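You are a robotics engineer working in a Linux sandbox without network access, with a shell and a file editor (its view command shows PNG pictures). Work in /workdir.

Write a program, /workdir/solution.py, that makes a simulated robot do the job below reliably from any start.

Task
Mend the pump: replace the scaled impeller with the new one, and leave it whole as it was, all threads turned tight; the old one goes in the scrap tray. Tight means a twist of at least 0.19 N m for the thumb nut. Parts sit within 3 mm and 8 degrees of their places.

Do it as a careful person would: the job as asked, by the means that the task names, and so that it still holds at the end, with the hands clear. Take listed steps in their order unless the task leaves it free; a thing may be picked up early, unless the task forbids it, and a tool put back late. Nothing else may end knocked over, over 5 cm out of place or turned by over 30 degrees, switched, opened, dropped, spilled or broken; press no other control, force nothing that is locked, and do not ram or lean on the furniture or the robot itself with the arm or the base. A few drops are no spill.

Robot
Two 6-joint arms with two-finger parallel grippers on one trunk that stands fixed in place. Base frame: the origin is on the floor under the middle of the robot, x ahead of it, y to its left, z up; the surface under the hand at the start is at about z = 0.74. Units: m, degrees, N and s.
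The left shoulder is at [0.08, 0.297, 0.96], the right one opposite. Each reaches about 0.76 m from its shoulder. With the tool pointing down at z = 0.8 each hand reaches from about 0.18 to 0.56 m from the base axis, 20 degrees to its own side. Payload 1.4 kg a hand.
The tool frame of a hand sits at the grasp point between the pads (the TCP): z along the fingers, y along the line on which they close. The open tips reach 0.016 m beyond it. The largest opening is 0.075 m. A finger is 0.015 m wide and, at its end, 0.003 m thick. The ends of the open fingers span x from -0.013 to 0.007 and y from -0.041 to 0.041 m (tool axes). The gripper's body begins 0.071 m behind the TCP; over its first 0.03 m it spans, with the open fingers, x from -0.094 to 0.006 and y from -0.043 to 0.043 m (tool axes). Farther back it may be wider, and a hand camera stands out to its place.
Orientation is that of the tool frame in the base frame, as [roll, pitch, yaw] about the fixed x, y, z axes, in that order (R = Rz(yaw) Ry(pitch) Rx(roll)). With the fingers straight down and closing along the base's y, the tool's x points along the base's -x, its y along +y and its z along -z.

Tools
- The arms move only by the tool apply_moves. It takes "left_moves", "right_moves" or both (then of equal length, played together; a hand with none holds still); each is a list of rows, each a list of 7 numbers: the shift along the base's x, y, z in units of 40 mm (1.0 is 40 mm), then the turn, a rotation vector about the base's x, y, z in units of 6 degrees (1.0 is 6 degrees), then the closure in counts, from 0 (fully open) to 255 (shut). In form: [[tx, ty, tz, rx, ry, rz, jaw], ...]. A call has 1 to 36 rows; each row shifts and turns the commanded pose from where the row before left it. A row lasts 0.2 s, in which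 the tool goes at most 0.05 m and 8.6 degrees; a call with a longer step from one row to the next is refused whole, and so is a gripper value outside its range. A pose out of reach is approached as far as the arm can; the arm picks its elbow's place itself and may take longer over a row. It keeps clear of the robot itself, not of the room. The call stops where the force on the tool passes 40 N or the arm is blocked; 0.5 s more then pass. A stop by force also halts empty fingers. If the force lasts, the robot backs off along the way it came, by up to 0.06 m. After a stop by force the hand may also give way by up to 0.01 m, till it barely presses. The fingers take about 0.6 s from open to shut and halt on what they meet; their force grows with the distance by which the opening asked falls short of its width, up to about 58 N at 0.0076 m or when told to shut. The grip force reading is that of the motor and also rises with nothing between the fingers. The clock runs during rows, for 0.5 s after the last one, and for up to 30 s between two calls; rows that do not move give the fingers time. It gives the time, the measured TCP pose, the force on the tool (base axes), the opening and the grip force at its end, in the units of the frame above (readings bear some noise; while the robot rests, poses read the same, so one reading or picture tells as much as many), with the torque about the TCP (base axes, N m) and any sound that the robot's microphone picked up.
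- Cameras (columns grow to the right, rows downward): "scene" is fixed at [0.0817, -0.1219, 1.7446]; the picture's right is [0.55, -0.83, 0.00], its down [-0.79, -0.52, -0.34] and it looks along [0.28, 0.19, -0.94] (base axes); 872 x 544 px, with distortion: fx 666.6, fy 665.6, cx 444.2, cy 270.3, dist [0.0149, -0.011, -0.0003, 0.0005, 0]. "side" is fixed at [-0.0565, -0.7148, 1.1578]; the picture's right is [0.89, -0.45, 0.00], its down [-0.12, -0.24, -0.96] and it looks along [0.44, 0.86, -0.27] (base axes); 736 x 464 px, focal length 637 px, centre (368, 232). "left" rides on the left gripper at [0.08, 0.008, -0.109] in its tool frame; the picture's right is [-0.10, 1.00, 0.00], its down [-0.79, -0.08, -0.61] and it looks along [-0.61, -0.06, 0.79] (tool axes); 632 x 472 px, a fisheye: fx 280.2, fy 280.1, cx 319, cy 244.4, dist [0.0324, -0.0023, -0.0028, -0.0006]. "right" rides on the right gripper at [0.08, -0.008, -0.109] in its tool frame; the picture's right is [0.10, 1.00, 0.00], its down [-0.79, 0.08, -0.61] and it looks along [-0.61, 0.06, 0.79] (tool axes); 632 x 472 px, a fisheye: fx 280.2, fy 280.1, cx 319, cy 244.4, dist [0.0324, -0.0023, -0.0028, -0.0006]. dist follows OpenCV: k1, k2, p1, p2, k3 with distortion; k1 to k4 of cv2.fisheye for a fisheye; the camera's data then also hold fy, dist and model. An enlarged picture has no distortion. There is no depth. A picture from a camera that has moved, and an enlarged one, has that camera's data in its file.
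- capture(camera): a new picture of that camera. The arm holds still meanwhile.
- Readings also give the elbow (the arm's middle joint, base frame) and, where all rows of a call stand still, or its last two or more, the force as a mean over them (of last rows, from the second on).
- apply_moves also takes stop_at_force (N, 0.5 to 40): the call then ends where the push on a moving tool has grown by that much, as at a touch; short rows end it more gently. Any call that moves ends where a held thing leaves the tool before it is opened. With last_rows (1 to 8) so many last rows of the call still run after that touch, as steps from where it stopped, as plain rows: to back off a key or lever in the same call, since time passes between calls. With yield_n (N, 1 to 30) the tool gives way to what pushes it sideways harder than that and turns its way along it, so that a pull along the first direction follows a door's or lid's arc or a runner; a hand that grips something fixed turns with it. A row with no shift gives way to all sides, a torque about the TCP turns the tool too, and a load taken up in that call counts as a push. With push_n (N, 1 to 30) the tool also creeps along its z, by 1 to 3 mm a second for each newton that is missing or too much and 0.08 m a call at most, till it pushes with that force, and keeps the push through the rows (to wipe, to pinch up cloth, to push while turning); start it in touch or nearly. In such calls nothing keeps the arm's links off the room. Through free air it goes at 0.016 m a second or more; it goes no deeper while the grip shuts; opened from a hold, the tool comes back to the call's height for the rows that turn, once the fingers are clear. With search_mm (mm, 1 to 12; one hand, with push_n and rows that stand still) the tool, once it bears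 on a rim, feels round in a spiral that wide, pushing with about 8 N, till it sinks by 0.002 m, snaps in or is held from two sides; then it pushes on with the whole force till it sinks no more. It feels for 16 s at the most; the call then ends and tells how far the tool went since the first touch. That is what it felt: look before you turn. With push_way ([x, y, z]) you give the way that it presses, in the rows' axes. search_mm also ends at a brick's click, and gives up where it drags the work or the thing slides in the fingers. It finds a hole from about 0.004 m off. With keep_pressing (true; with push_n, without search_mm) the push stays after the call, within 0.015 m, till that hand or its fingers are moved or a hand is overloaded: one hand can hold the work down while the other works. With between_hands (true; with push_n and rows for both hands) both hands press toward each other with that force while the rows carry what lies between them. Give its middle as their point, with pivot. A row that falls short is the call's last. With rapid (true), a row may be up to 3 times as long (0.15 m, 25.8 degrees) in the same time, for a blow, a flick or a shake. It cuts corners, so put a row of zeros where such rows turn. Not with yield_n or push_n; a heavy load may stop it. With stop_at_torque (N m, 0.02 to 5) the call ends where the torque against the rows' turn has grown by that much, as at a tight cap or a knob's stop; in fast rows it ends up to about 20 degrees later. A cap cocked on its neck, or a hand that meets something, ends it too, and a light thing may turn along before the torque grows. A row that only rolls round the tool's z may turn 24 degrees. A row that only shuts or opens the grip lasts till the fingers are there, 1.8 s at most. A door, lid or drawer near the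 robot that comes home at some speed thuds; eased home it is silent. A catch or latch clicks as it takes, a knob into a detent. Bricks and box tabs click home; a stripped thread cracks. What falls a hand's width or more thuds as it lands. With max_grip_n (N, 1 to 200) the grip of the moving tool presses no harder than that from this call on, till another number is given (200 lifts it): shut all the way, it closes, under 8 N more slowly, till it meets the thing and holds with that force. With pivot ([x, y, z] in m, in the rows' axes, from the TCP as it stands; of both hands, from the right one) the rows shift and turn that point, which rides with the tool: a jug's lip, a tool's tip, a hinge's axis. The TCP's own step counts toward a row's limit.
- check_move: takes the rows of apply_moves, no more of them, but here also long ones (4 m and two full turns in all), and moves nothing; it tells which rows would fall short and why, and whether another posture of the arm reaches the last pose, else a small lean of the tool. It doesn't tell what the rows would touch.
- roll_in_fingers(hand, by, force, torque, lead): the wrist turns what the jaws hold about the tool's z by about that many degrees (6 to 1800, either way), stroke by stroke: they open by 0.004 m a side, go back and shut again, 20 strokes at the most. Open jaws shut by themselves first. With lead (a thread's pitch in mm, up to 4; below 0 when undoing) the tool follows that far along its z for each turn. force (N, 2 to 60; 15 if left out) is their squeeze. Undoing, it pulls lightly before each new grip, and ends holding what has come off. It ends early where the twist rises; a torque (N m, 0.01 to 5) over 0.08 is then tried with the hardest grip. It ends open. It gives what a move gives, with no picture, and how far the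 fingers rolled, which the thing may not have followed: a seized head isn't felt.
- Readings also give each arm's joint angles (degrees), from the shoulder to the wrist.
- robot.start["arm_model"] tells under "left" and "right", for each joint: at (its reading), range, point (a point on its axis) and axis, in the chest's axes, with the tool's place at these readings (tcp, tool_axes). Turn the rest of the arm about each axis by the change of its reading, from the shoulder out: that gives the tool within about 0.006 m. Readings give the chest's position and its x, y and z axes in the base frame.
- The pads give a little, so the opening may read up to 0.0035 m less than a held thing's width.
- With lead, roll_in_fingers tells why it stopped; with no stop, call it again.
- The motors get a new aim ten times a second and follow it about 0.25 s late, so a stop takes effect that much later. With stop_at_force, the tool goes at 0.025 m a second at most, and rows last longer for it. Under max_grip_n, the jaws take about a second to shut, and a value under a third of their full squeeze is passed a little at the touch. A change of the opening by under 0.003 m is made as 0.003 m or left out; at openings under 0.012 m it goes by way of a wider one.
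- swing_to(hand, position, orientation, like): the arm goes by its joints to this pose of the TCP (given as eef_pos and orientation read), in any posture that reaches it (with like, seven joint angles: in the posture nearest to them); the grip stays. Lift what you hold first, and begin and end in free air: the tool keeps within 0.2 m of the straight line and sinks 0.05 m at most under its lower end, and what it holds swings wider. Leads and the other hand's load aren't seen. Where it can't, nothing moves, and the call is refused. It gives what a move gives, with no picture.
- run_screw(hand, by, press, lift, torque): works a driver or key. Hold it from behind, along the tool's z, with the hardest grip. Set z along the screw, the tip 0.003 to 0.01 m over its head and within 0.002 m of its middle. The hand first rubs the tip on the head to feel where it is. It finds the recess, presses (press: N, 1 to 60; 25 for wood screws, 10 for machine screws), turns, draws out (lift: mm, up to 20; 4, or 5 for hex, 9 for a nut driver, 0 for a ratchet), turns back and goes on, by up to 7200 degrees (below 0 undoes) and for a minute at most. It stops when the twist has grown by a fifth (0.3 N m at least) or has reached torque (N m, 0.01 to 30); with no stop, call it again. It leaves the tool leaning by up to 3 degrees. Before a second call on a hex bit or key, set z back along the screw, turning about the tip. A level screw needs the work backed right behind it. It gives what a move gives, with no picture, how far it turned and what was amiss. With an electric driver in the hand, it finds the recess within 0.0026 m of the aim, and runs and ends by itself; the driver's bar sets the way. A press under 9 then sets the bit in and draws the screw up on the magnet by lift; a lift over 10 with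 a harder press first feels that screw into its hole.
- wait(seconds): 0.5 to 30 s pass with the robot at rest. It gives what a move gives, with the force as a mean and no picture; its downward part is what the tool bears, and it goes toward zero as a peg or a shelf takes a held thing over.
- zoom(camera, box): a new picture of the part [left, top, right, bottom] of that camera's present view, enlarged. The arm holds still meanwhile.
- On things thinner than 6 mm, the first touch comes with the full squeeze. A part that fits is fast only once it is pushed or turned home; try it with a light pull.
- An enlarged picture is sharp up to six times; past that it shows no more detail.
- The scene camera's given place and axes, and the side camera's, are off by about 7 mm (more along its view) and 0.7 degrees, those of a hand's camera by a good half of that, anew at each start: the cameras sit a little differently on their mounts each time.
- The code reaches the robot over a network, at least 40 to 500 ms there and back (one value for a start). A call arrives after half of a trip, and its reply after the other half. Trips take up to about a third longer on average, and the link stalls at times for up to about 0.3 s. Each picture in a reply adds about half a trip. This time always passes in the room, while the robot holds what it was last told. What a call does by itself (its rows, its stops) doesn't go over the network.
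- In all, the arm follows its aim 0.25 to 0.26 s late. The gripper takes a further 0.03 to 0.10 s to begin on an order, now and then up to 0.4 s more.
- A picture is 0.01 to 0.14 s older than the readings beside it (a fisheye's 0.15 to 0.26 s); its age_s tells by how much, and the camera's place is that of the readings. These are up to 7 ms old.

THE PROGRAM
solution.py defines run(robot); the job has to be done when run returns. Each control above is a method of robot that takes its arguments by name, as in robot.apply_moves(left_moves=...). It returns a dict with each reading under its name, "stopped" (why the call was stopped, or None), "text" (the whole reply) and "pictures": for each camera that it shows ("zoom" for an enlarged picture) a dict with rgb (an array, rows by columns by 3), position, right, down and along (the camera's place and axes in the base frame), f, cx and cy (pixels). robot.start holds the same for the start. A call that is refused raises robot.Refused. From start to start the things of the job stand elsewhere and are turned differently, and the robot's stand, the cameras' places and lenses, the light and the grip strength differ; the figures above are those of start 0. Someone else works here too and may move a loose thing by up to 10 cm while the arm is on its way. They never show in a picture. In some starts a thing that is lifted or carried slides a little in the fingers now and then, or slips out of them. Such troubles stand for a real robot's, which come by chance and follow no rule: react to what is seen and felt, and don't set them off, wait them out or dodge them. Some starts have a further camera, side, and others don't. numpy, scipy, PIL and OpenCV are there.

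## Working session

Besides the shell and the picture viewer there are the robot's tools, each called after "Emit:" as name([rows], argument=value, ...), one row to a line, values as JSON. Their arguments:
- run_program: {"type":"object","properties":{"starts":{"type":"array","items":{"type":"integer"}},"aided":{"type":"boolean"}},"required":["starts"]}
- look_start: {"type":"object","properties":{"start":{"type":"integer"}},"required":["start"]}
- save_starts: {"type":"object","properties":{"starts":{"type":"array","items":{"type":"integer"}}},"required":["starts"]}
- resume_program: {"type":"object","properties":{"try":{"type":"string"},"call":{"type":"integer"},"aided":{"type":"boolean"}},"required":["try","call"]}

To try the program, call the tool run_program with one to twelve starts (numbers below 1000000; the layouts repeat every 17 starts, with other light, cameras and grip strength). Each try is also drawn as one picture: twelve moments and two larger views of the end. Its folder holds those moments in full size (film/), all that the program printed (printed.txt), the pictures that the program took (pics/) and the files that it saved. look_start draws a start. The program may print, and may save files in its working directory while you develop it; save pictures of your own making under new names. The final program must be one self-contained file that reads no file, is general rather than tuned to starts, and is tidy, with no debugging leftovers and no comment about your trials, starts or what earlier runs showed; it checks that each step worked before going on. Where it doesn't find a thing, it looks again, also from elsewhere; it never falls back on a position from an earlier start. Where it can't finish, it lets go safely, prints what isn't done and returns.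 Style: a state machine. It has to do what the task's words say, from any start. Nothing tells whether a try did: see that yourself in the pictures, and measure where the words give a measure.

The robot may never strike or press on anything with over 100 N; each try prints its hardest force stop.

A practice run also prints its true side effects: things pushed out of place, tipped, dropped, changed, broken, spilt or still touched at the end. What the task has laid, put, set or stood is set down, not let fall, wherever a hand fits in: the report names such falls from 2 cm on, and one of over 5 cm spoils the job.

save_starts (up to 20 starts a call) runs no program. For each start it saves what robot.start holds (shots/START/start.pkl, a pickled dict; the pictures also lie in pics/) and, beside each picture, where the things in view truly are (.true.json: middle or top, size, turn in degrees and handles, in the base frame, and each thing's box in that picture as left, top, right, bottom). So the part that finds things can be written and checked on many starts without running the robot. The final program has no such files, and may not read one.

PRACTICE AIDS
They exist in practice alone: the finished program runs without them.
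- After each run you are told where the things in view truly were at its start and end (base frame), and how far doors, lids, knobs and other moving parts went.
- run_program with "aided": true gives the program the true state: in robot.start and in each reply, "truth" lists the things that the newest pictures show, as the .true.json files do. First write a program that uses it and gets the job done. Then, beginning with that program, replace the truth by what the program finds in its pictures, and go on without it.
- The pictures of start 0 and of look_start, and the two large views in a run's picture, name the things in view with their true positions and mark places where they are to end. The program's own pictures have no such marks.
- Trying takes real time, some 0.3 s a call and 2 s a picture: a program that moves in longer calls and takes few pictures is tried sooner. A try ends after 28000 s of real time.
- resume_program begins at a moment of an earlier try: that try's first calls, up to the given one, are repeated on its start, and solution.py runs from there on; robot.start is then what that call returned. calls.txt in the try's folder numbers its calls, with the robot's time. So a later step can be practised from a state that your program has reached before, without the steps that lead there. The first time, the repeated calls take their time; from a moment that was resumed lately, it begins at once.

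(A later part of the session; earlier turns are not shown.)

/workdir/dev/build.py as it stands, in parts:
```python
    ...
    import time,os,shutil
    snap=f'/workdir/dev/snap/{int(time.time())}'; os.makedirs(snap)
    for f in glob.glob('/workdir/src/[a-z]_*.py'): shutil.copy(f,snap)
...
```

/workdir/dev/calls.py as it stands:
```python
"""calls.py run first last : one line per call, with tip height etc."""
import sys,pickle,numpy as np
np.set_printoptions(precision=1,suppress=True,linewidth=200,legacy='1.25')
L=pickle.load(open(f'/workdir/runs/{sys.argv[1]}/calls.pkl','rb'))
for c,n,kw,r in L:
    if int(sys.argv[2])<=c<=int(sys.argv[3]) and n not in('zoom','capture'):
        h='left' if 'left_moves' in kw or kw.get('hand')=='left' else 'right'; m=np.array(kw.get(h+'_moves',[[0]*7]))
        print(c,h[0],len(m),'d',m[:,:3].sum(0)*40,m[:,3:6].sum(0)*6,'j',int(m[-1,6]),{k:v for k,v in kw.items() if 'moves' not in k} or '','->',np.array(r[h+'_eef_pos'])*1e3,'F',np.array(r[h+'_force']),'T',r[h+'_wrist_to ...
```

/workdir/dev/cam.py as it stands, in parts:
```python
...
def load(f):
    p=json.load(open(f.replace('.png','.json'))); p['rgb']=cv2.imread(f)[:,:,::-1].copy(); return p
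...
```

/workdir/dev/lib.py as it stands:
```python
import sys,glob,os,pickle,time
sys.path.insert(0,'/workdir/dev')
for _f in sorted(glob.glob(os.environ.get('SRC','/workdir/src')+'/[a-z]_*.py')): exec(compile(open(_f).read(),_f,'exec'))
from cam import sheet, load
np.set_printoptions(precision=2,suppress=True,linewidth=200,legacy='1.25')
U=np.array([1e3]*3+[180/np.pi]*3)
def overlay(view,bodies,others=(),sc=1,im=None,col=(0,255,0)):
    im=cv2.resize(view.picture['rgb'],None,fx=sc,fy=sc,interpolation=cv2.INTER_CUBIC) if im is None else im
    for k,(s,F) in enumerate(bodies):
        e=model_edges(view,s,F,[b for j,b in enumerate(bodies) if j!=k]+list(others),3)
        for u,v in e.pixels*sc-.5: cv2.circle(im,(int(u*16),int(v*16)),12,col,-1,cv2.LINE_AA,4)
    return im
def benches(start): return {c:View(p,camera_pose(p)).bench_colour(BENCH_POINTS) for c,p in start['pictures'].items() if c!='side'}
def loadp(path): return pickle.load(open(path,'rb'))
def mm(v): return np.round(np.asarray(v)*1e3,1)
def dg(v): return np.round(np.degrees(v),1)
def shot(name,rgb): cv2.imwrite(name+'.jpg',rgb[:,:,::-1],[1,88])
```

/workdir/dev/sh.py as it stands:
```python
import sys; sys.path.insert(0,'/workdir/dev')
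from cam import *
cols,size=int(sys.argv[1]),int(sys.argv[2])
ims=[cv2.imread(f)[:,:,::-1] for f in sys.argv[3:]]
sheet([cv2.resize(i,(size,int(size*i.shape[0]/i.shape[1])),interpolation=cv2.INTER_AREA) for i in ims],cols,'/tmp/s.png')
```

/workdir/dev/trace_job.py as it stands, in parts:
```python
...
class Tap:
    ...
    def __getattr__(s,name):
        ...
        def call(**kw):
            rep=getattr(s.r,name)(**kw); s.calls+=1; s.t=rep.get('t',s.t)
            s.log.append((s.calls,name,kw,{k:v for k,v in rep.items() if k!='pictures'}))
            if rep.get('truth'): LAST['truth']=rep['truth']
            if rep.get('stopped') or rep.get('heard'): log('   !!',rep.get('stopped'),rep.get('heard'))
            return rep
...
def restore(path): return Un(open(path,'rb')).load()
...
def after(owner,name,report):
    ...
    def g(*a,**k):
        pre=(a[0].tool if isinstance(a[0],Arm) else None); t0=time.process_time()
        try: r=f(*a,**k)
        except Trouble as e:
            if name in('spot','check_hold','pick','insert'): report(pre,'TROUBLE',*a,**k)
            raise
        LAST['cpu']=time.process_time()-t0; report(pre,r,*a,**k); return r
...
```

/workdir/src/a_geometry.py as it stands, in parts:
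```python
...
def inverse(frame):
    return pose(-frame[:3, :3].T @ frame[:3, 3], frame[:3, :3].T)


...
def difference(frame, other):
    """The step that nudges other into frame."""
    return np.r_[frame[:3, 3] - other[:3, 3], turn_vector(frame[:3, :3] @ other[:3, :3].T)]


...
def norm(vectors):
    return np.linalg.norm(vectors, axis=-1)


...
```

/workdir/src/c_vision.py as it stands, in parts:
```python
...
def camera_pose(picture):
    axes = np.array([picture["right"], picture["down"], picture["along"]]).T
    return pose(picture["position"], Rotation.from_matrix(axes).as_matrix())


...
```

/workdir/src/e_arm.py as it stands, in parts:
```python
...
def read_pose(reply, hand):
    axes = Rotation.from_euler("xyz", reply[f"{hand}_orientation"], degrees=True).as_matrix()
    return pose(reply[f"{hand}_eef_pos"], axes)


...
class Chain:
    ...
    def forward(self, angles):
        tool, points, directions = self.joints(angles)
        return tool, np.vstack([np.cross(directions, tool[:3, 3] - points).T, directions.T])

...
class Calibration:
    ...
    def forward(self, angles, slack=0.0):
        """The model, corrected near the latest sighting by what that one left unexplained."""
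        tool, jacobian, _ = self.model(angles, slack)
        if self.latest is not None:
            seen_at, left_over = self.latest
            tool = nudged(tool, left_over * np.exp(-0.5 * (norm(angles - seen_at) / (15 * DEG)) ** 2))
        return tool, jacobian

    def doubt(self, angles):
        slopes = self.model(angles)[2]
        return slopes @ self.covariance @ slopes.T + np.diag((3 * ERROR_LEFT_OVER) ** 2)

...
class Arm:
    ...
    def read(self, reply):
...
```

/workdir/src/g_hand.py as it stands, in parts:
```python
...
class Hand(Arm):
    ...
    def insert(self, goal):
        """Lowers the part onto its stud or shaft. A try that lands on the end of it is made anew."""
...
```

```bash
cd /workdir; cat > dev/lg.sh <<'E'
#!/bin/bash
# lg.sh run [from_call] [to_call] : compact log without strokes
grep -v "${SKIP:-stroke [lr]}" /workdir/runs/$1/dev.txt | awk -v a=${2:-0} -v b=${3:-99999} '{n=substr($1,2)+0} n>=a && n<=b' | sed 's/; the commanded pose is now the measured one//; s/  */ /g; s/\[ /[/g; s/ \]/]/g; s/score //; s/thumb //; s/^\(c[0-9]*\) t[0-9]*/\1/' | grep -v "PRINT.*stopped" | cut -c1-165
E
chmod +x dev/lg.sh; dev/lg.sh 023_start1 410 560
```

```text
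c410 spot scaled impeller 0.90 n 196 [35.1 149.2 4.8] lean 0.3 yaw -35.6 TRUE [35. 149. 4.] tilt 0 yaw -35.0
c410 STEP 39 FIT_NEW cpu 108
c412 spot new impeller 0.90 n 139 [91. -158.3 0.1] lean 0.2 yaw -6.1 TRUE [99. -148. 0.] tilt 0 yaw -7.0
c412 pick r new impeller False tip [64.1 -193. 65.] yaw 40.5 p 16.2 w 29.8 F [0. -0. 3.] plan [62.5 -195.8 15.7]
c414 spot new impeller 0.94 n 205 [101.4 -145.5 0.3] lean 0.4 yaw -6.8 TRUE [102. -145. 0.] tilt 0 yaw -7.0
c414 pick r new impeller False tip [92.1 -157.1 63.4] yaw 38.9 p 15.3 w 29.8 F [2. -1. 3.] plan [91.6 -157.7 16.7]
c416 spot new impeller 0.94 n 204 [101.5 -145.5 0.3] lean 0.3 yaw -6.8 TRUE [102. -145. 0.] tilt 0 yaw -7.0
c419 pick r new impeller True tip [101.4 -145.8 15.1] yaw 38.3 p 20.0 w 16.0 F [0. 0. 2.] plan [102.3 -144.6 17.]
c421 hold 0.94 n 152 [0.9 -1.3 125.2] lean 0.4 yaw 0.5 rel [-1.3 -0. 10.9] TRUE [1. 0. 125.] tilt 0 yaw 0.0
c422 sight r True 0.77 n 425 [-0.2 0.4 0.5 0.1 -0. 0.1]
c425 sight r True 0.79 n 369 [0.3 -0.1 -0.4 -0. -0. -0.]
c426 hold 0.93 n 152 [-0.4 -0.8 106.8] lean 0.2 yaw 0.1 rel [-1.3 -0. 10.9] TRUE [0. 0. 106.] tilt 0 yaw 0.0
c433 align [-0.9 -0.2 102.] lean 0.3 yaw 0.1
c434 insert [-0. 0. 101.5] lean 0.2 yaw 0.1 tip [0.2 0.2 116.2] yaw 44.6 p 19.9 w 16.0 F [-6. -1. 3.]
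c435 press [0. -1.1 87.3] lean 0.1 yaw 0.0 tip [0.2 -0.9 102.] yaw 44.6 p 20.0 w 16.0 F [6. 2. 3.]
c436 let_go [0. -1.1 87.3] lean 0.1 yaw 0.0 tip [-0.6 -1.1 101.5] yaw 44.7 p 19.9 w 29.8 F [1. 1. 2.]
c438 sight r True 0.79 n 392 [-0.7 1.2 -0.7 0. 0.1 0.1]
c439 spot new impeller 0.95 n 198 [-0.4 -0.5 87.3] lean 0.0 yaw -0.4 TRUE [0. 0. 87.] tilt 0 yaw 0.0
c439 STEP 40 FIT_HOUSING cpu 115
c441 spot housing 0.95 n 404 [-178.8 2.5 0.2] lean 0.2 yaw 14.8 TRUE [-191. -2. 0.] tilt 0 yaw 15.0
c444 pick r housing True tip [-177.5 2.8 41.] yaw 44.7 p 14.9 w 29.0 F [0. -2. 1.] plan [-177.2 2.7 42.2]
c446 hold 0.95 n 363 [4.5 -2.1 150.7] lean 0.8 yaw -0.5 rel [-0.9 0. 6.6] TRUE [-10. -2. 149.] tilt 1 yaw 0.0
c447 sight r True 0.85 n 359 [-0.9 -0.2 -0.7 0.1 0.1 0.1]
c450 sight r False 0.56 n 261 [0. 0. 0. 0. 0. -0.]
c451 hold 0.95 n 363 [0.3 -1.4 131.6] lean 0.4 yaw -0.2 rel [-0.9 0. 6.6] TRUE [-13. 0. 132.] tilt 1 yaw 0.0
c455 align [0.3 0.3 129.4] lean 0.2 yaw -0.1
c459 sight r True 0.83 n 258 [0.1 0.5 0.9 -0.1 -0.2 -0.]
c460 hold 0.96 n 363 [0.8 -0.4 128.3] lean 0.3 yaw 0.3 rel [-0.9 0. 6.6] TRUE [-13. 0. 128.] tilt 0 yaw 0.0
c462 align [0.2 0.5 127.4] lean 0.2 yaw 0.3
c466 sight r True 0.85 n 273 [0.5 -0.5 0.4 -0. -0. -0.]
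c467 hold 0.96 n 363 [2.3 1.3 129.4] lean 0.1 yaw -0.1 rel [-0.9 0. 6.6] TRUE [-11. 2. 129.] tilt 0 yaw 0.0
c477 align [0.4 0.4 121.8] lean 0.9 yaw -0.0
c478 insert [-0. 0.1 120.3] lean 1.1 yaw -0.1 tip [1.7 1.1 160.9] yaw 29.9 p 14.0 w 29.0 F [-9. -5. -3.]
c480 press [0.1 -0.3 79.8] lean 0.1 yaw 0.3 tip [1.3 0.2 120.5] yaw 30.3 p 15.1 w 29.0 F [-4. -2. 1.]
c481 let_go [0.1 -0.3 79.8] lean 0.1 yaw 0.3 tip [1.4 0.2 120.7] yaw 30.4 p 15.2 w 44.1 F [-0. 0. -1.]
c483 sight r True 0.83 n 607 [-0.3 0.4 -1.4 0. 0.1 -0.3]
c484 spot housing 0.94 n 364 [-0.1 0.1 80.] lean 0.2 yaw 0.2 TRUE [-14. 1. 80.] tilt 0 yaw 0.0
c484 STEP 41 START_NUT cpu 118
c486 spot nut 0.93 n 126 [-117.3 115.9 -0.7] lean 0.5 yaw -75.1 TRUE [-117. 116. 0.] tilt 0 yaw 148.0
c491 pick r nut True tip [-116.2 114.6 3.2] yaw 44.6 p 14.9 w 24.4 F [1. 0. 3.] plan [-118.1 118.3 6.9]
c493 hold 0.93 n 84 [4.1 52.3 144.2] lean 0.4 yaw -60.2 rel [-1.5 -0. 9.3] TRUE [6. 53. 144.] tilt 0 yaw 164.0
c494 sight r True 0.86 n 527 [1.2 -1. 0.9 -0. -0.2 -0.2]
c497 sight r True 0.81 n 510 [-0. 0. 0.5 -0.1 -0. -0.2]
c498 hold 0.92 n 84 [-1.8 54.9 128.] lean 1.1 yaw -59.7 rel [-1.6 -0.1 9.] TRUE [-1. 57. 127.] tilt 1 yaw 165.0
c507 align [0.5 54.4 127.8] lean 0.8 yaw -59.7
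c511 sight r True 0.80 n 509 [-0.1 0.5 0.2 0. -0. 0.]
c512 hold 0.92 n 84 [-3. 52.7 128.1] lean 0.9 yaw -60.2 rel [-1.5 -0.1 8.7] TRUE [-3. 55. 127.] tilt 1 yaw 164.0
c524 align [-0.2 52.6 123.] lean 0.3 yaw -60.4
c525 insert [-0.1 52.7 122.9] lean 0.3 yaw -60.3 tip [-0. 52.9 125.7] yaw 59.3 p 15.7 w 24.4 F [1. 1. 7.]
c526 press [-0.3 52.2 123.3] lean 0.1 yaw -60.4 tip [-0.3 52.4 126.1] yaw 59.3 p 15.9 w 24.4 F [-1. -1. 3.]
c527 let_go [-0.3 52.2 123.3] lean 0.1 yaw -60.4 tip [-0.2 52.5 126.5] yaw 59.3 p 16.0 w 38.2 F [1. -0. 1.]
c529 sight r True 0.80 n 474 [0.1 0.4 -1.1 0.1 0.1 0.]
c530 spot nut 0.93 n 126 [-0.2 52.5 122.7] lean 0.9 yaw -60.4 TRUE [0. 54. 122.] tilt 0 yaw 164.0
c530 STEP 42 TIGHTEN_NUT cpu 121
c530 strokes right [15. -52.2 117.8] cpu 0.4
c532 sight r True 0.83 n 491 [0. 0.1 -0.1 0. 0. -0.1]
c533 spot nut 0.94 n 124 [-0. 53.1 122.3] lean 1.0 yaw -60.4 TRUE [0. 54. 122.] tilt 0 yaw 164.0
c545 spot nut 0.88 n 90 [-0.6 53.5 119.4] lean 0.4 yaw 0.0 TRUE [0. 54. 120.] tilt 0 yaw 32.0
c556 spot nut 0.89 n 85 [-0.1 54.1 117.3] lean 0.6 yaw 0.0 TRUE [0. 54. 117.] tilt 0 yaw 263.0
```

```bash
cd /workdir; SKIP=zzz dev/lg.sh 023_start1 556 700 | sed 's/drift.*tip/tip/' | cut -c1-140 | awk 'NR<62'
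```

```text
c556 spot nut 0.89 n 85 [-0.1 54.1 117.3] lean 0.6 yaw 0.0 TRUE [0. 54. 117.] tilt 0 yaw 263.0
c558 stroke r z 116.9 grip 42 tz 0.11 tip [1.5 52.4 123.6] yaw -52.3 p 15.5 w 24.8 F [6. 5. 4.]
c560 stroke r z 116.4 grip 42 tz 0.11 tip [0.8 51.9 121.2] yaw -52.3 p 15.5 w 25.0 F [-13. -11. -0.]
c562 stroke r z 116.1 grip 42 tz 0.56 tip [1.5 50.9 121.7] yaw -50.1 p 16.0 w 25.0 F [-12. -11. -0.]
c563 spot nut 0.86 n 94 [-0.7 53.8 115.8] lean 0.7 yaw 0.0 TRUE [0. 54. 116.] tilt 0 yaw 153.0
c566 sight r True 0.81 n 491 [0.3 0.3 -0.4 0. -0. -0.]
c567 spot nut 0.91 n 124 [-0.2 53.2 116.2] lean 0.9 yaw 0.0 TRUE [0. 54. 116.] tilt 0 yaw 153.0
c567 STEP 43 START_NUT cpu 124
c569 spot nut 0.92 n 126 [-122.3 -115.1 0.8] lean 1.3 yaw -90.3 TRUE [-122. -113. 0.] tilt 0 yaw -44.0
c574 pick r nut True tip [-123.1 -115.7 5.3] yaw 14.7 p 14.8 w 25.0 F [2. 1. 0.] plan [-119.9 -115.4 7.3]
c576 hold 0.84 n 90 [4.2 -51.9 143.6] lean 0.9 yaw -59.7 rel [-2.1 -0.1 10.6] TRUE [5. -50. 142.] tilt 2 yaw -14.0
c577 sight r True 0.79 n 431 [-0.3 0.2 0.1 -0. -0.1 -0.3]
c580 sight r True 0.75 n 355 [-0.4 0.5 0.2 0.1 0.1 -0.]
c581 hold 0.88 n 89 [0. -53. 127.9] lean 0.3 yaw -59.8 rel [-2.1 -0. 10.6] TRUE [1. -52. 127.] tilt 1 yaw -13.0
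c583 align [0.2 -53.6 127.8] lean 0.1 yaw -60.0
c587 sight r True 0.76 n 375 [-0. -0.2 -0.2 -0. -0. 0.1]
c588 hold 0.90 n 88 [2. -53. 129.6] lean 0.3 yaw -60.2 rel [-2.2 -0. 10.7] TRUE [2. -52. 127.] tilt 1 yaw -14.0
c600 align [0.1 -53.9 127.8] lean 0.3 yaw -60.2
c604 sight r True 0.78 n 402 [0.6 -0.6 0.3 -0.1 -0.1 -0.1]
c605 hold 0.91 n 87 [4.4 -51.9 131.7] lean 0.5 yaw -60.2 rel [-2.2 -0. 10.7] TRUE [6. -51. 130.] tilt 1 yaw -14.0
c609 align [1.6 -53.4 128.2] lean 0.5 yaw -60.5
c613 sight r True 0.75 n 354 [-0.7 -0.2 -0.9 0.1 0.2 -0.]
c614 hold 0.89 n 88 [1. -52.7 127.8] lean 0.3 yaw -60.1 rel [-2.3 -0. 10.8] TRUE [2. -51. 127.] tilt 0 yaw -14.0
c615 align [0.2 -52.5 127.2] lean 0.5 yaw -60.1
c619 sight r True 0.75 n 356 [-0.2 0.7 -0.2 0. 0.1 0.1]
c620 hold 0.90 n 87 [0.1 -53.9 128.1] lean 0.4 yaw -60.4 rel [-2.2 -0. 10.7] TRUE [1. -52. 127.] tilt 0 yaw -14.0
c622 align [-0.9 -53.6 126.8] lean 0.6 yaw -60.4
c626 sight r True 0.77 n 364 [0.7 0.1 0.8 -0.1 -0.2 -0.1]
c627 hold 0.91 n 87 [1.2 -54.8 127.7] lean 0.1 yaw -60.1 rel [-2.3 -0. 10.8] TRUE [3. -53. 127.] tilt 0 yaw -14.0
c637 align [0.3 -55.2 127.7] lean 0.5 yaw -59.9
c641 sight r True 0.77 n 379 [-0.2 0.2 0.1 0. 0. 0.]
c642 hold 0.91 n 86 [3. -54.8 130.8] lean 0.4 yaw -59.9 rel [-2.3 -0. 10.8] TRUE [4. -54. 129.] tilt 1 yaw -13.0
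c653 align [1.2 -54.6 127.8] lean 0.7 yaw -59.7
c654 insert TROUBLE [1.1 -54.5 127.] lean 0.7 yaw -59.8 tip [0.4 -55.4 131.6] yaw 45.1 p 15.8 w 25.0 F [-0. 0. 5.]
c654 PRINT START_NUT: the nut does not go on
c654 STEP 44 RECOVER cpu 130
c655 !! None thud
c655 let_go [1.1 -54.5 127.] lean 0.7 yaw -59.8 tip [0.3 -55.7 132.7] yaw 45.1 p 15.8 w 37.8 F [1. 1. -0.]
c657 sight r True 0.77 n 390 [-0. 0.3 -0.8 0. 0.1 0.]
c658 spot nut TROUBLE 0.34 n 106 None TRUE [0. 54. 116.] tilt 0 yaw 153.0
c658 PRINT RECOVER: the nut is not where it was
c658 STEP 45 RECOVER cpu 132
c659 STEP 46 FIND_PARTS cpu 132
c662 find nut scene 0.82 n 127 [-0.4 55.9 131.5] lean 0.2 yaw 9.7 TRUE [0. 54. 116.] tilt 0 yaw 153.0 cpu 1.0
c662 STEP 47 TIGHTEN_NUT cpu 133
c662 strokes right [15. -52.2 117.8] cpu 0.4
c664 sight r True 0.84 n 478 [0.1 -0.3 0.7 -0.1 -0.1 -0.2]
c665 spot nut 0.90 n 64 [-0.2 53.2 116.4] lean 0.9 yaw 0.0 TRUE [0. 54. 116.] tilt 0 yaw 153.0
c669 !! stopped in row 9 (right hand): the held thing left the tool None
c669 STEP 48 RECOVER cpu 134
c670 STEP 49 TIGHTEN_NUT cpu 134
c670 strokes right [15. -52.2 117.8] cpu 0.4
c672 sight r True 0.85 n 504 [-0.2 -0.1 -0.8 -0.1 0. 0.]
c673 spot nut 0.89 n 70 [0.6 54. 114.9] lean 0.7 yaw 0.0 TRUE [0. 54. 116.] tilt 0 yaw 144.0
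c677 !! stopped in row 9 (right hand): the held thing left the tool None
c677 STEP 50 RECOVER cpu 136
c678 STEP 51 TIGHTEN_NUT cpu 136
c678 strokes right [15. -52.2 117.8] cpu 0.4
c680 sight r True 0.80 n 488 [1.3 -1.8 0.5 0.1 0.1 -0.2]
c681 spot nut 0.94 n 66 [-0.1 53.2 116.1] lean 0.5 yaw 0.0 TRUE [0. 54. 116.] tilt 0 yaw 143.0
c685 !! stopped in row 8 (right hand): the held thing left the tool None
```

```bash
cd /workdir; python - <<'E'
import pickle
L=pickle.load(open('/workdir/runs/023_start1/calls.pkl','rb'))
r=[r for c,n,kw,r in L if c==567][0]; print(r.keys()); print([x for x in r['truth'] if 'nut' in x['name']]); print([r for c,n,kw,r in L if c==562][0]['text'][:600])
E
grep -n "PRINT" runs/023_start7/dev.txt | cut -c1-60 | head -4;  dev/lg.sh 023_start7 112 165 | cut -c1-140
```

```text
dict_keys(['stopped', 'text', '6.12 times; it has an f, cx and cy of its own', 'truth'])
[{'name': 'thumb nut', 'centre': [0.46, -0.051, 0.864], 'size': [0.026, 0.026, 0.016], 'yaw': 63.0, 'tilt': 0, 'foot_top_z': [0.856, 0.871]}, {'name': 'thumb nut', 'centre': [0.338, -0.218, 0.748], 'size': [0.026, 0.026, 0.016], 'yaw': -134.0, 'tilt': 0, 'foot_top_z': [0.74, 0.755]}]
t: 893.5
left_eef_pos: [0.2617, 0.5, 0.9968]
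left_orientation: [-178.7, 9.4, -133.6]
left_force: [0.7, -0.6, 0.4]
left_wrist_torque: [0.03, 0.04, 0.01]
left_width: 0.0603
left_grasp_force: 0.1
left_joint angles: [-45.6, 3.6, 0.0, 96.2, 70.8, 88.8, 0.8]
left_elbow: [0.086, 0.3259, 1.2228]
right_eef_pos: [0.4582, -0.0448, 0.8784]
right_orientation: [-179.4, 16.6, 129.6]
right_force: [-11.8, -11.4, -0.4]
right_wrist_torque: [0.47, -0.3, 0.56]
right_width: 0.025
right_grasp_force: 42.5
right_joint angles: [33.3, 49.4, 0.0, 56.1, 73.3, 106.6, 83.6]
right_elbow: [0.2442, -0.1791, 1.1321]
right joint
67:c122 t305 PRINT LIFT_HOUSING: the housing is not where it
86:c156 t378 PRINT SCRAP_OLD: the scrap tray is not where it
149:c297 t549 PRINT START_NUT: the thumb nut does not go on
175:c336 t665 PRINT TIGHTEN_NUT: stopped in row 9 (right han
c113 hold 0.90 n 84 [-118.5 -114.2 41.1] lean 0.1 yaw -89.9 rel [2.1 -0. 10.9] TRUE [-116. -111. 38.] tilt 2 yaw 121.0
c114 bare True [-120. -115.]
c117 let_go [-120.5 -114.9 2.6] lean 0.4 yaw -90.0 tip [-117.7 -113.6 8.8] yaw 21.5 p 15.0 w 38.4 F [-0. -0. 1.]
c119 spot nut 0.94 n 126 [-119. -114.3 2.3] lean 0.8 yaw -90.0 TRUE [-118. -111. 0.] tilt 0 yaw 121.0
c119 STEP 5 LIFT_HOUSING cpu 19
c121 sight r False 0.28 n 612 [0. 0. 0. 0. -0. -0.]
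c122 spot housing TROUBLE 0.36 n 370 None TRUE [-14. 0. 80.] tilt 0 yaw 0.0
c122 pick r housing TROUBLE tip [1.6 1.5 167.8] yaw 30.2 p 15.2 w 44.4 F [-10. -7. -3.] plan [2. 1.2 121.3]
c122 PRINT LIFT_HOUSING: the housing is not where it was
c122 STEP 6 RECOVER cpu 37
c123 STEP 7 FIND_PARTS cpu 37
c126 find housing scene 0.99 n 291 [-0.1 0.1 80.1] lean 0.0 yaw -0.0 TRUE [-14. 0. 80.] tilt 0 yaw 0.0 cpu 1.6
c126 STEP 8 LIFT_HOUSING cpu 39
c128 sight r True 0.94 n 600 [1. 0.1 0.6 -0.1 -0.3 -0.2]
c129 spot housing 0.97 n 358 [0. -0. 80.] lean 0.0 yaw 0.0 TRUE [-14. 0. 80.] tilt 0 yaw 0.0
c132 pick r housing True tip [2.6 0.9 122.1] yaw 29.9 p 15.0 w 29.0 F [0. 0. 2.] plan [2. 1.2 121.4]
c134 hold 0.97 n 368 [-180.1 0.1 43.] lean 0.5 yaw 14.5 rel [0.8 0.1 7.1] TRUE [-192. -2. 39.] tilt 1 yaw 14.0
c135 bare True [-180. 0.]
c138 let_go [-180.3 -0.4 1.9] lean 0.1 yaw 14.9 tip [-178.8 1.4 43.9] yaw 45.1 p 14.4 w 43.8 F [-0. 0. 0.]
c140 spot housing 0.95 n 406 [-180.2 0.8 2.2] lean 0.6 yaw 14.8 TRUE [-191. -2. 0.] tilt 0 yaw 15.0
c140 STEP 9 SCRAP_OLD cpu 41
c143 sight l True 0.77 n 403 [-0.4 0.7 0.7 0. -0.2 -0.2]
c144 spot scaled impeller 0.88 n 199 [-0.2 0.2 87.8] lean 0.2 yaw 0.1 TRUE [0. 0. 87.] tilt 0 yaw 0.0
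c149 pick l scaled impeller True tip [-0.1 0.6 100.7] yaw -44.5 p 24.6 w 16.0 F [1. -1. 2.] plan [1. -1. 103.8]
c153 pulled [44.7 -39. 192.4] lean 18.1 yaw 1.3 tip [41.7 -36.2 204.7] yaw -44.5 p 42.5 w 16.0 F [4. -4. 1.]
c155 hold 0.85 n 156 [31.1 142.6 46.9] lean 4.0 yaw 7.2 rel [-1.6 0. 9.7] TRUE [32. 140. 45.] tilt 4 yaw 8.0
c156 spot scrap tray TROUBLE 0.67 n 66 None TRUE [31. 142. 0.] tilt 0 yaw 188.0
c156 PRINT SCRAP_OLD: the scrap tray is not where it was
c156 STEP 10 RECOVER cpu 48
c156 STEP 11 FIND_PARTS cpu 48
c159 find scrap tray scene 0.94 n 113 [31.9 142.8 0.1] lean 3.9 yaw 7.6 cpu 1.8
c159 STEP 12 SCRAP_OLD cpu 50
c161 hold 0.84 n 156 [31.7 141.4 48.8] lean 3.8 yaw 7.9 rel [-1.6 -0. 9.6] TRUE [33. 139. 48.] tilt 3 yaw 8.0
c162 spot scrap tray 0.87 n 66 [31.4 142.5 -3.1] lean 1.7 yaw 8.6 TRUE [31. 142. 0.] tilt 0 yaw 188.0
c165 let_go [33.3 140.7 4.2] lean 4.1 yaw 7.9 tip [33.7 139.6 18.4] yaw -36.1 p 25.9 w 29.8 F [1. -1. 1.]
```

```bash
cd /workdir; cat > /tmp/a.py <<'E'
import sys; sys.path.insert(0,'/workdir/dev')
from lib import *
import json,re
for run in ('023_start7','023_start0'):
    L=loadp(f'/workdir/runs/{run}/calls.pkl'); pics=sorted(glob.glob(f'/workdir/runs/{run}/pics/*.json')); pics=[p for p in pics if not os.path.basename(p).startswith('000') and 'true' not in p]
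    looks=[x for x in L if x[1] in('zoom','capture')]; print(len(pics),len(looks))
    sc={int(m[1]):m[2] for m in re.finditer(r'c(\d+) t\d+ +sight . \w+ score (\S+)',open(f'/workdir/runs/{run}/dev.txt').read())}
    mount={}; last=None; k=0; out=[]
    for c,n,kw,r in L:
        if n in('zoom','capture'):
            p=json.load(open(pics[k])); k+=1; h=kw['camera']
            if h=='scene': continue
            m=inverse(read_pose(last,h))@camera_pose(p); mount.setdefault(h,m)
            d=difference(m,mount[h])*U
            if c in sc: out.append(f"{c}:{sc[c]} {norm(d[:3]):.1f}mm")
        else: last=r
    print(out[:36])
E
python /tmp/a.py; python dev/calls.py 023_start7 120 128 | sed 's/  */ /g'
```

```text
143 143
['14:0.84 0.6mm', '16:0.89 0.3mm', '18:0.97 0.4mm', '26:0.71 0.2mm', '28:0.93 1.6mm', '30:0.73 0.6mm', '32:0.58 0.5mm', '75:0.92 1.0mm', '121:0.28 0.8mm', '128:0.94 0.4mm', '143:0.77 0.5mm', '176:0.82 0.4mm', '179:0.82 0.3mm', '197:0.82 0.4mm', '206:0.87 0.7mm', '209:0.88 1.0mm', '213:0.89 0.7mm', '220:0.87 1.0mm', '228:0.90 0.8mm', '237:0.86 0.7mm', '240:0.86 0.5mm', '244:0.86 0.8mm', '257:0.85 1.7mm', '261:0.87 0.7mm', '275:0.88 1.0mm', '292:0.87 0.4mm', '296:0.88 0.7mm', '300:0.86 0.4mm', '303:0.92 0.6mm', '339:0.34 0.6mm', '347:0.78 0.8mm', '359:0.83 1.9mm', '371:0.87 0.4mm', '374:0.86 0.8mm', '386:0.85 0.7mm', '395:0.87 0.5mm']
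27 27
['14:0.80 0.4mm', '16:0.88 0.3mm', '18:0.96 0.3mm', '26:0.59 0.7mm', '28:0.79 1.8mm', '30:0.94 0.7mm', '32:0.26 0.7mm', '35:0.90 0.8mm', '78:0.31 0.4mm', '82:0.90 0.5mm']
120 r 11 d [112.9 114. 109.6] [0. 1.5 9.4] j 105 -> [459.1 -52.2 926.1] F [-10.5 -6.8 -3.4] T -0.03 w 0.0444 
123 r 1 d [0. 0. 0.] [ 0. -0. 0.] j 63 {'max_grip_n': 200} -> [459.3 -51.6 926.4] F [-0.9 -1. -0.2] T -0.02 w 0.0564 
124 r 14 d [-193.3 -447.6 65.1] [ 1.9 5.7 -74.9] j 63 -> [ 260.8 -498.5 986.6] F [-3.5 5.1 -4.5] T -0.07 w 0.0564 
127 r 14 d [191.5 450.3 -63.8] [-1. -5. 74.8] j 105 -> [455.3 -48.9 927.8] F [-11.1 -7.9 -3.9] T -0.06 w 0.0444 
```

```bash
cd /workdir; cat runs/023_start7/pics/$(ls runs/023_start7/pics | grep zoom.json | sed -n 20p); echo; for r in 1 3 7; do grep "sight . False" runs/023_start$r/dev.txt | awk -v r=$r '{printf "%s:%s:%s ",r,$1,$7}'; done; python dev/sh.py 3 500 runs/023_start7/ov/0{121,339}_sight.jpg runs/023_start1/ov/0{148,450}_sight.jpg runs/023_start7/ov/0{032,156}_s*.jpg
```

```text
{"position": [0.2734, -0.0251, 0.8829], "right": [-0.8041, 0.592, -0.0559], "down": [0.2586, 0.4328, 0.8636], "along": [0.5354, 0.6799, -0.501], "f": 1567.4, "cx": 219.1, "cy": 831.0, "age_s": 0.192}
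1:c148:0.32 1:c198:0.47 1:c258:0.36 1:c275:0.35 1:c294:0.29 1:c357:0.35 1:c373:0.32 1:c389:0.36 1:c450:0.56 3:c130:0.55 3:c179:0.41 3:c192:0.59 3:c207:0.40 3:c242:0.39 7:c32:0.58 7:c121:0.28 7:c339:0.34 7:c424:0.43 
```

View /tmp/s.png

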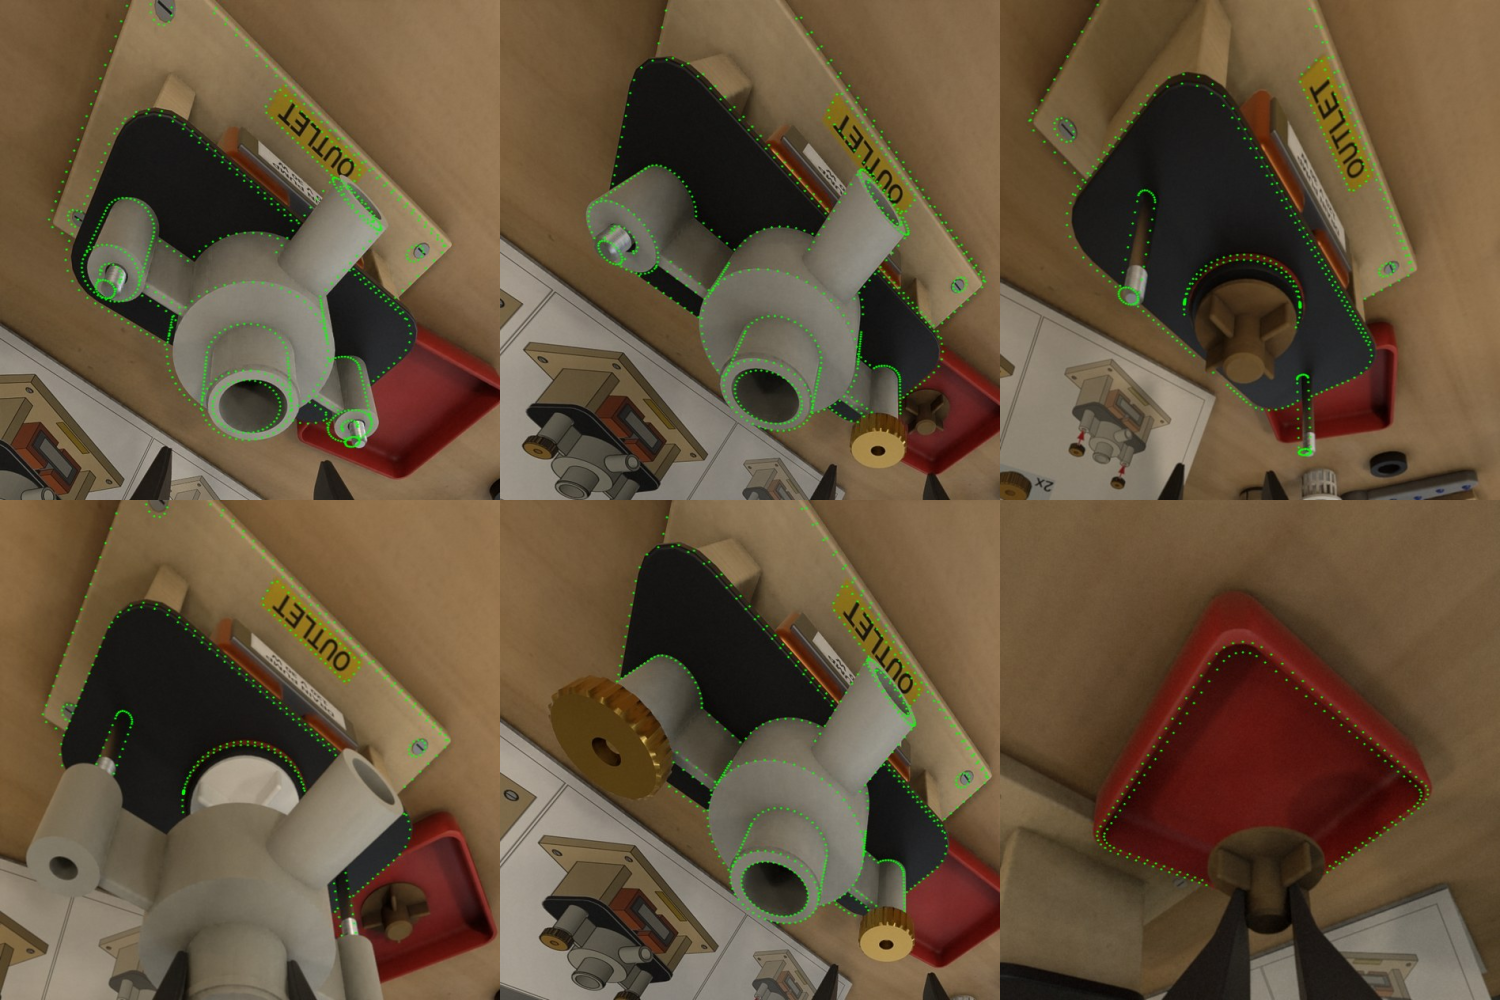

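```bash
cd /workdir; ls dev/snap; cat > dev/replay.py <<'E'
"""replay.py run snap : replays a run with the logged replies; dumps each sight/spot/check_hold case to runs/X/cases/"""
import sys,os; sys.path.insert(0,'/workdir/dev'); run=sys.argv[1]; os.environ['SRC']='/workdir/dev/snap/'+sys.argv[2]
import trace_job; from trace_job import *
D=f'/workdir/runs/{run}'; os.makedirs(D+'/cases',exist_ok=True)
L=loadp(D+'/calls.pkl'); pics=[p for p in sorted(glob.glob(D+'/pics/*.png'),key=lambda p:int(os.path.basename(p).split('_')[0])) if not os.path.basename(p).startswith('000')]
class End(Exception): pass
class Fake:
    k=0; p=0; start=restore(glob.glob(D+'/ck/00_*')[0]).robot.start
    class Refused(Exception): pass
    def __getattr__(s,name):
        def call(**kw):
            if s.k>=len(L): raise End
            c,n,k0,r=L[s.k]; s.k+=1; assert n==name,(c,n,name); r=dict(r)
            if n in('zoom','capture'): r['pictures']={'zoom' if n=='zoom' else kw['camera']:load(pics[s.p])}; s.last=pics[s.p]; s.p+=1
            if r.get('truth'): LAST['truth']=r['truth']
            return r
        return call
F=Fake(); job=Job(F)
def hook(name):
    f=getattr(Hand,name)
    def g(h,*a):
        w=h.world; part=a[0] if a else h.part
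        d=dict(kind=name,call=F.k+1,hand=h.name,tool=h.tool,mount=h.camera.mount,bench=h.camera.bench,width=h.width,angles=h.angles,slack=h.slack,doubt=h.calibration.doubt(h.angles),jac=h.calibration.forward(h.angles)[1],
               frames=[(p.frame,bool(p.holder)) for p in w.parts],part=None if part is None else w.parts.index(part),hold=h.hold,held=None if h.part is None else w.parts.index(h.part),read=read_pose(h.reply,h.name),ordered=h.ordered,motors=h.motors)
        try: return f(h,*a)
        finally:
            d.update(pic=F.last,truth=LAST.get('truth'),after=h.tool,result=None if part is None else (h.carried if part.holder else part.frame))
            pickle.dump(d,open(f"{D}/cases/{d['call']:04d}_{name}.pkl",'wb'))
    setattr(Hand,name,g)
for n in('sight','spot','check_hold'): hook(n)
lib.print=lambda *a:None
try: job.run()
except End: pass
print(run,F.k,len(L))
E
S=$(ls dev/snap | tail -1); (python dev/replay.py 023_start1 $S; python dev/replay.py 023_start0 $S) & (python dev/replay.py 023_start3 $S; python dev/replay.py 023_start7 $S); wait
```

```text
1798668688
1798670534Traceback (most recent call last):
  File "/workdir/dev/replay.py", line 5, in <module>
    L=loadp(D+'/calls.pkl'); pics=[p for p in sorted(glob.glob(D+'/pics/*.png'),key=lambda p:int(os.path.basename(p).split('_')[0])) if not os.path.basename(p).startswith('000')]
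  File "/workdir/dev/lib.py", line 14, in loadp
    def loadp(path): return pickle.load(open(path,'rb'))
                                        ~~~~^^^^^^^^^^^
FileNotFoundError: [Errno 2] No such file or directory: '/workdir/runs/<function run at 0x7f7e935e6160>/calls.pkl'
Traceback (most recent call last):
  File "/workdir/dev/replay.py", line 5, in <module>
    L=loadp(D+'/calls.pkl'); pics=[p for p in sorted(glob.glob(D+'/pics/*.png'),key=lambda p:int(os.path.basename(p).split('_')[0])) if not os.path.basename(p).startswith('000')]
  File "/workdir/dev/lib.py", line 14, in loadp
    def loadp(path): return pickle.load(open(path,'rb'))
                                        ~~~~^^^^^^^^^^^
FileNotFoundError: [Errno 2] No such file or directory: '/workdir/runs/<function run at 0x7f35d2372160>/calls.pkl'
Traceback (most recent call last):
  File "/workdir/dev/replay.py", line 5, in <module>
    L=loadp(D+'/calls.pkl'); pics=[p for p in sorted(glob.glob(D+'/pics/*.png'),key=lambda p:int(os.path.basename(p).split('_')[0])) if not os.path.basename(p).startswith('000')]
  File "/workdir/dev/lib.py", line 14, in loadp
    def loadp(path): return pickle.load(open(path,'rb'))
                                        ~~~~^^^^^^^^^^^
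FileNotFoundError: [Errno 2] No such file or directory: '/workdir/runs/<function run at 0x7f29aaf32160>/calls.pkl'
Traceback (most recent call last):
  File "/workdir/dev/replay.py", line 5, in <module>
    L=loadp(D+'/calls.pkl'); pics=[p for p in sorted(glob.glob(D+'/pics/*.png'),key=lambda p:int(os.path.basename(p).split('_')[0])) if not os.path.basename(p).startswith('000')]
  File "/workdir/dev/lib.py", line 14, in loadp
    def loadp(path): return pickle.load(open(path,'rb'))
                                        ~~~~^^^^^^^^^^^
FileNotFoundError: [Errno 2] No such file or directory: '/workdir/runs/<function run at 0x7fd935132160>/calls.pkl'
```

```bash
cd /workdir; sed -i "s#D=f'/workdir/runs/{run}'#run=sys.argv[1]; D=f'/workdir/runs/{run}'#" dev/replay.py; rm -rf runs/\<function*; export OMP_NUM_THREADS=1 OPENBLAS_NUM_THREADS=1; S=$(ls dev/snap | tail -1); (python dev/replay.py 023_start1 $S; python dev/replay.py 023_start0 $S) 2>&1 | tail -3 & (python dev/replay.py 023_start3 $S; python dev/replay.py 023_start7 $S) 2>&1 | tail -3; wait
```

```text
023_start1 695 695
023_start0 114 114
023_start3 442 442
023_start7 519 519
```

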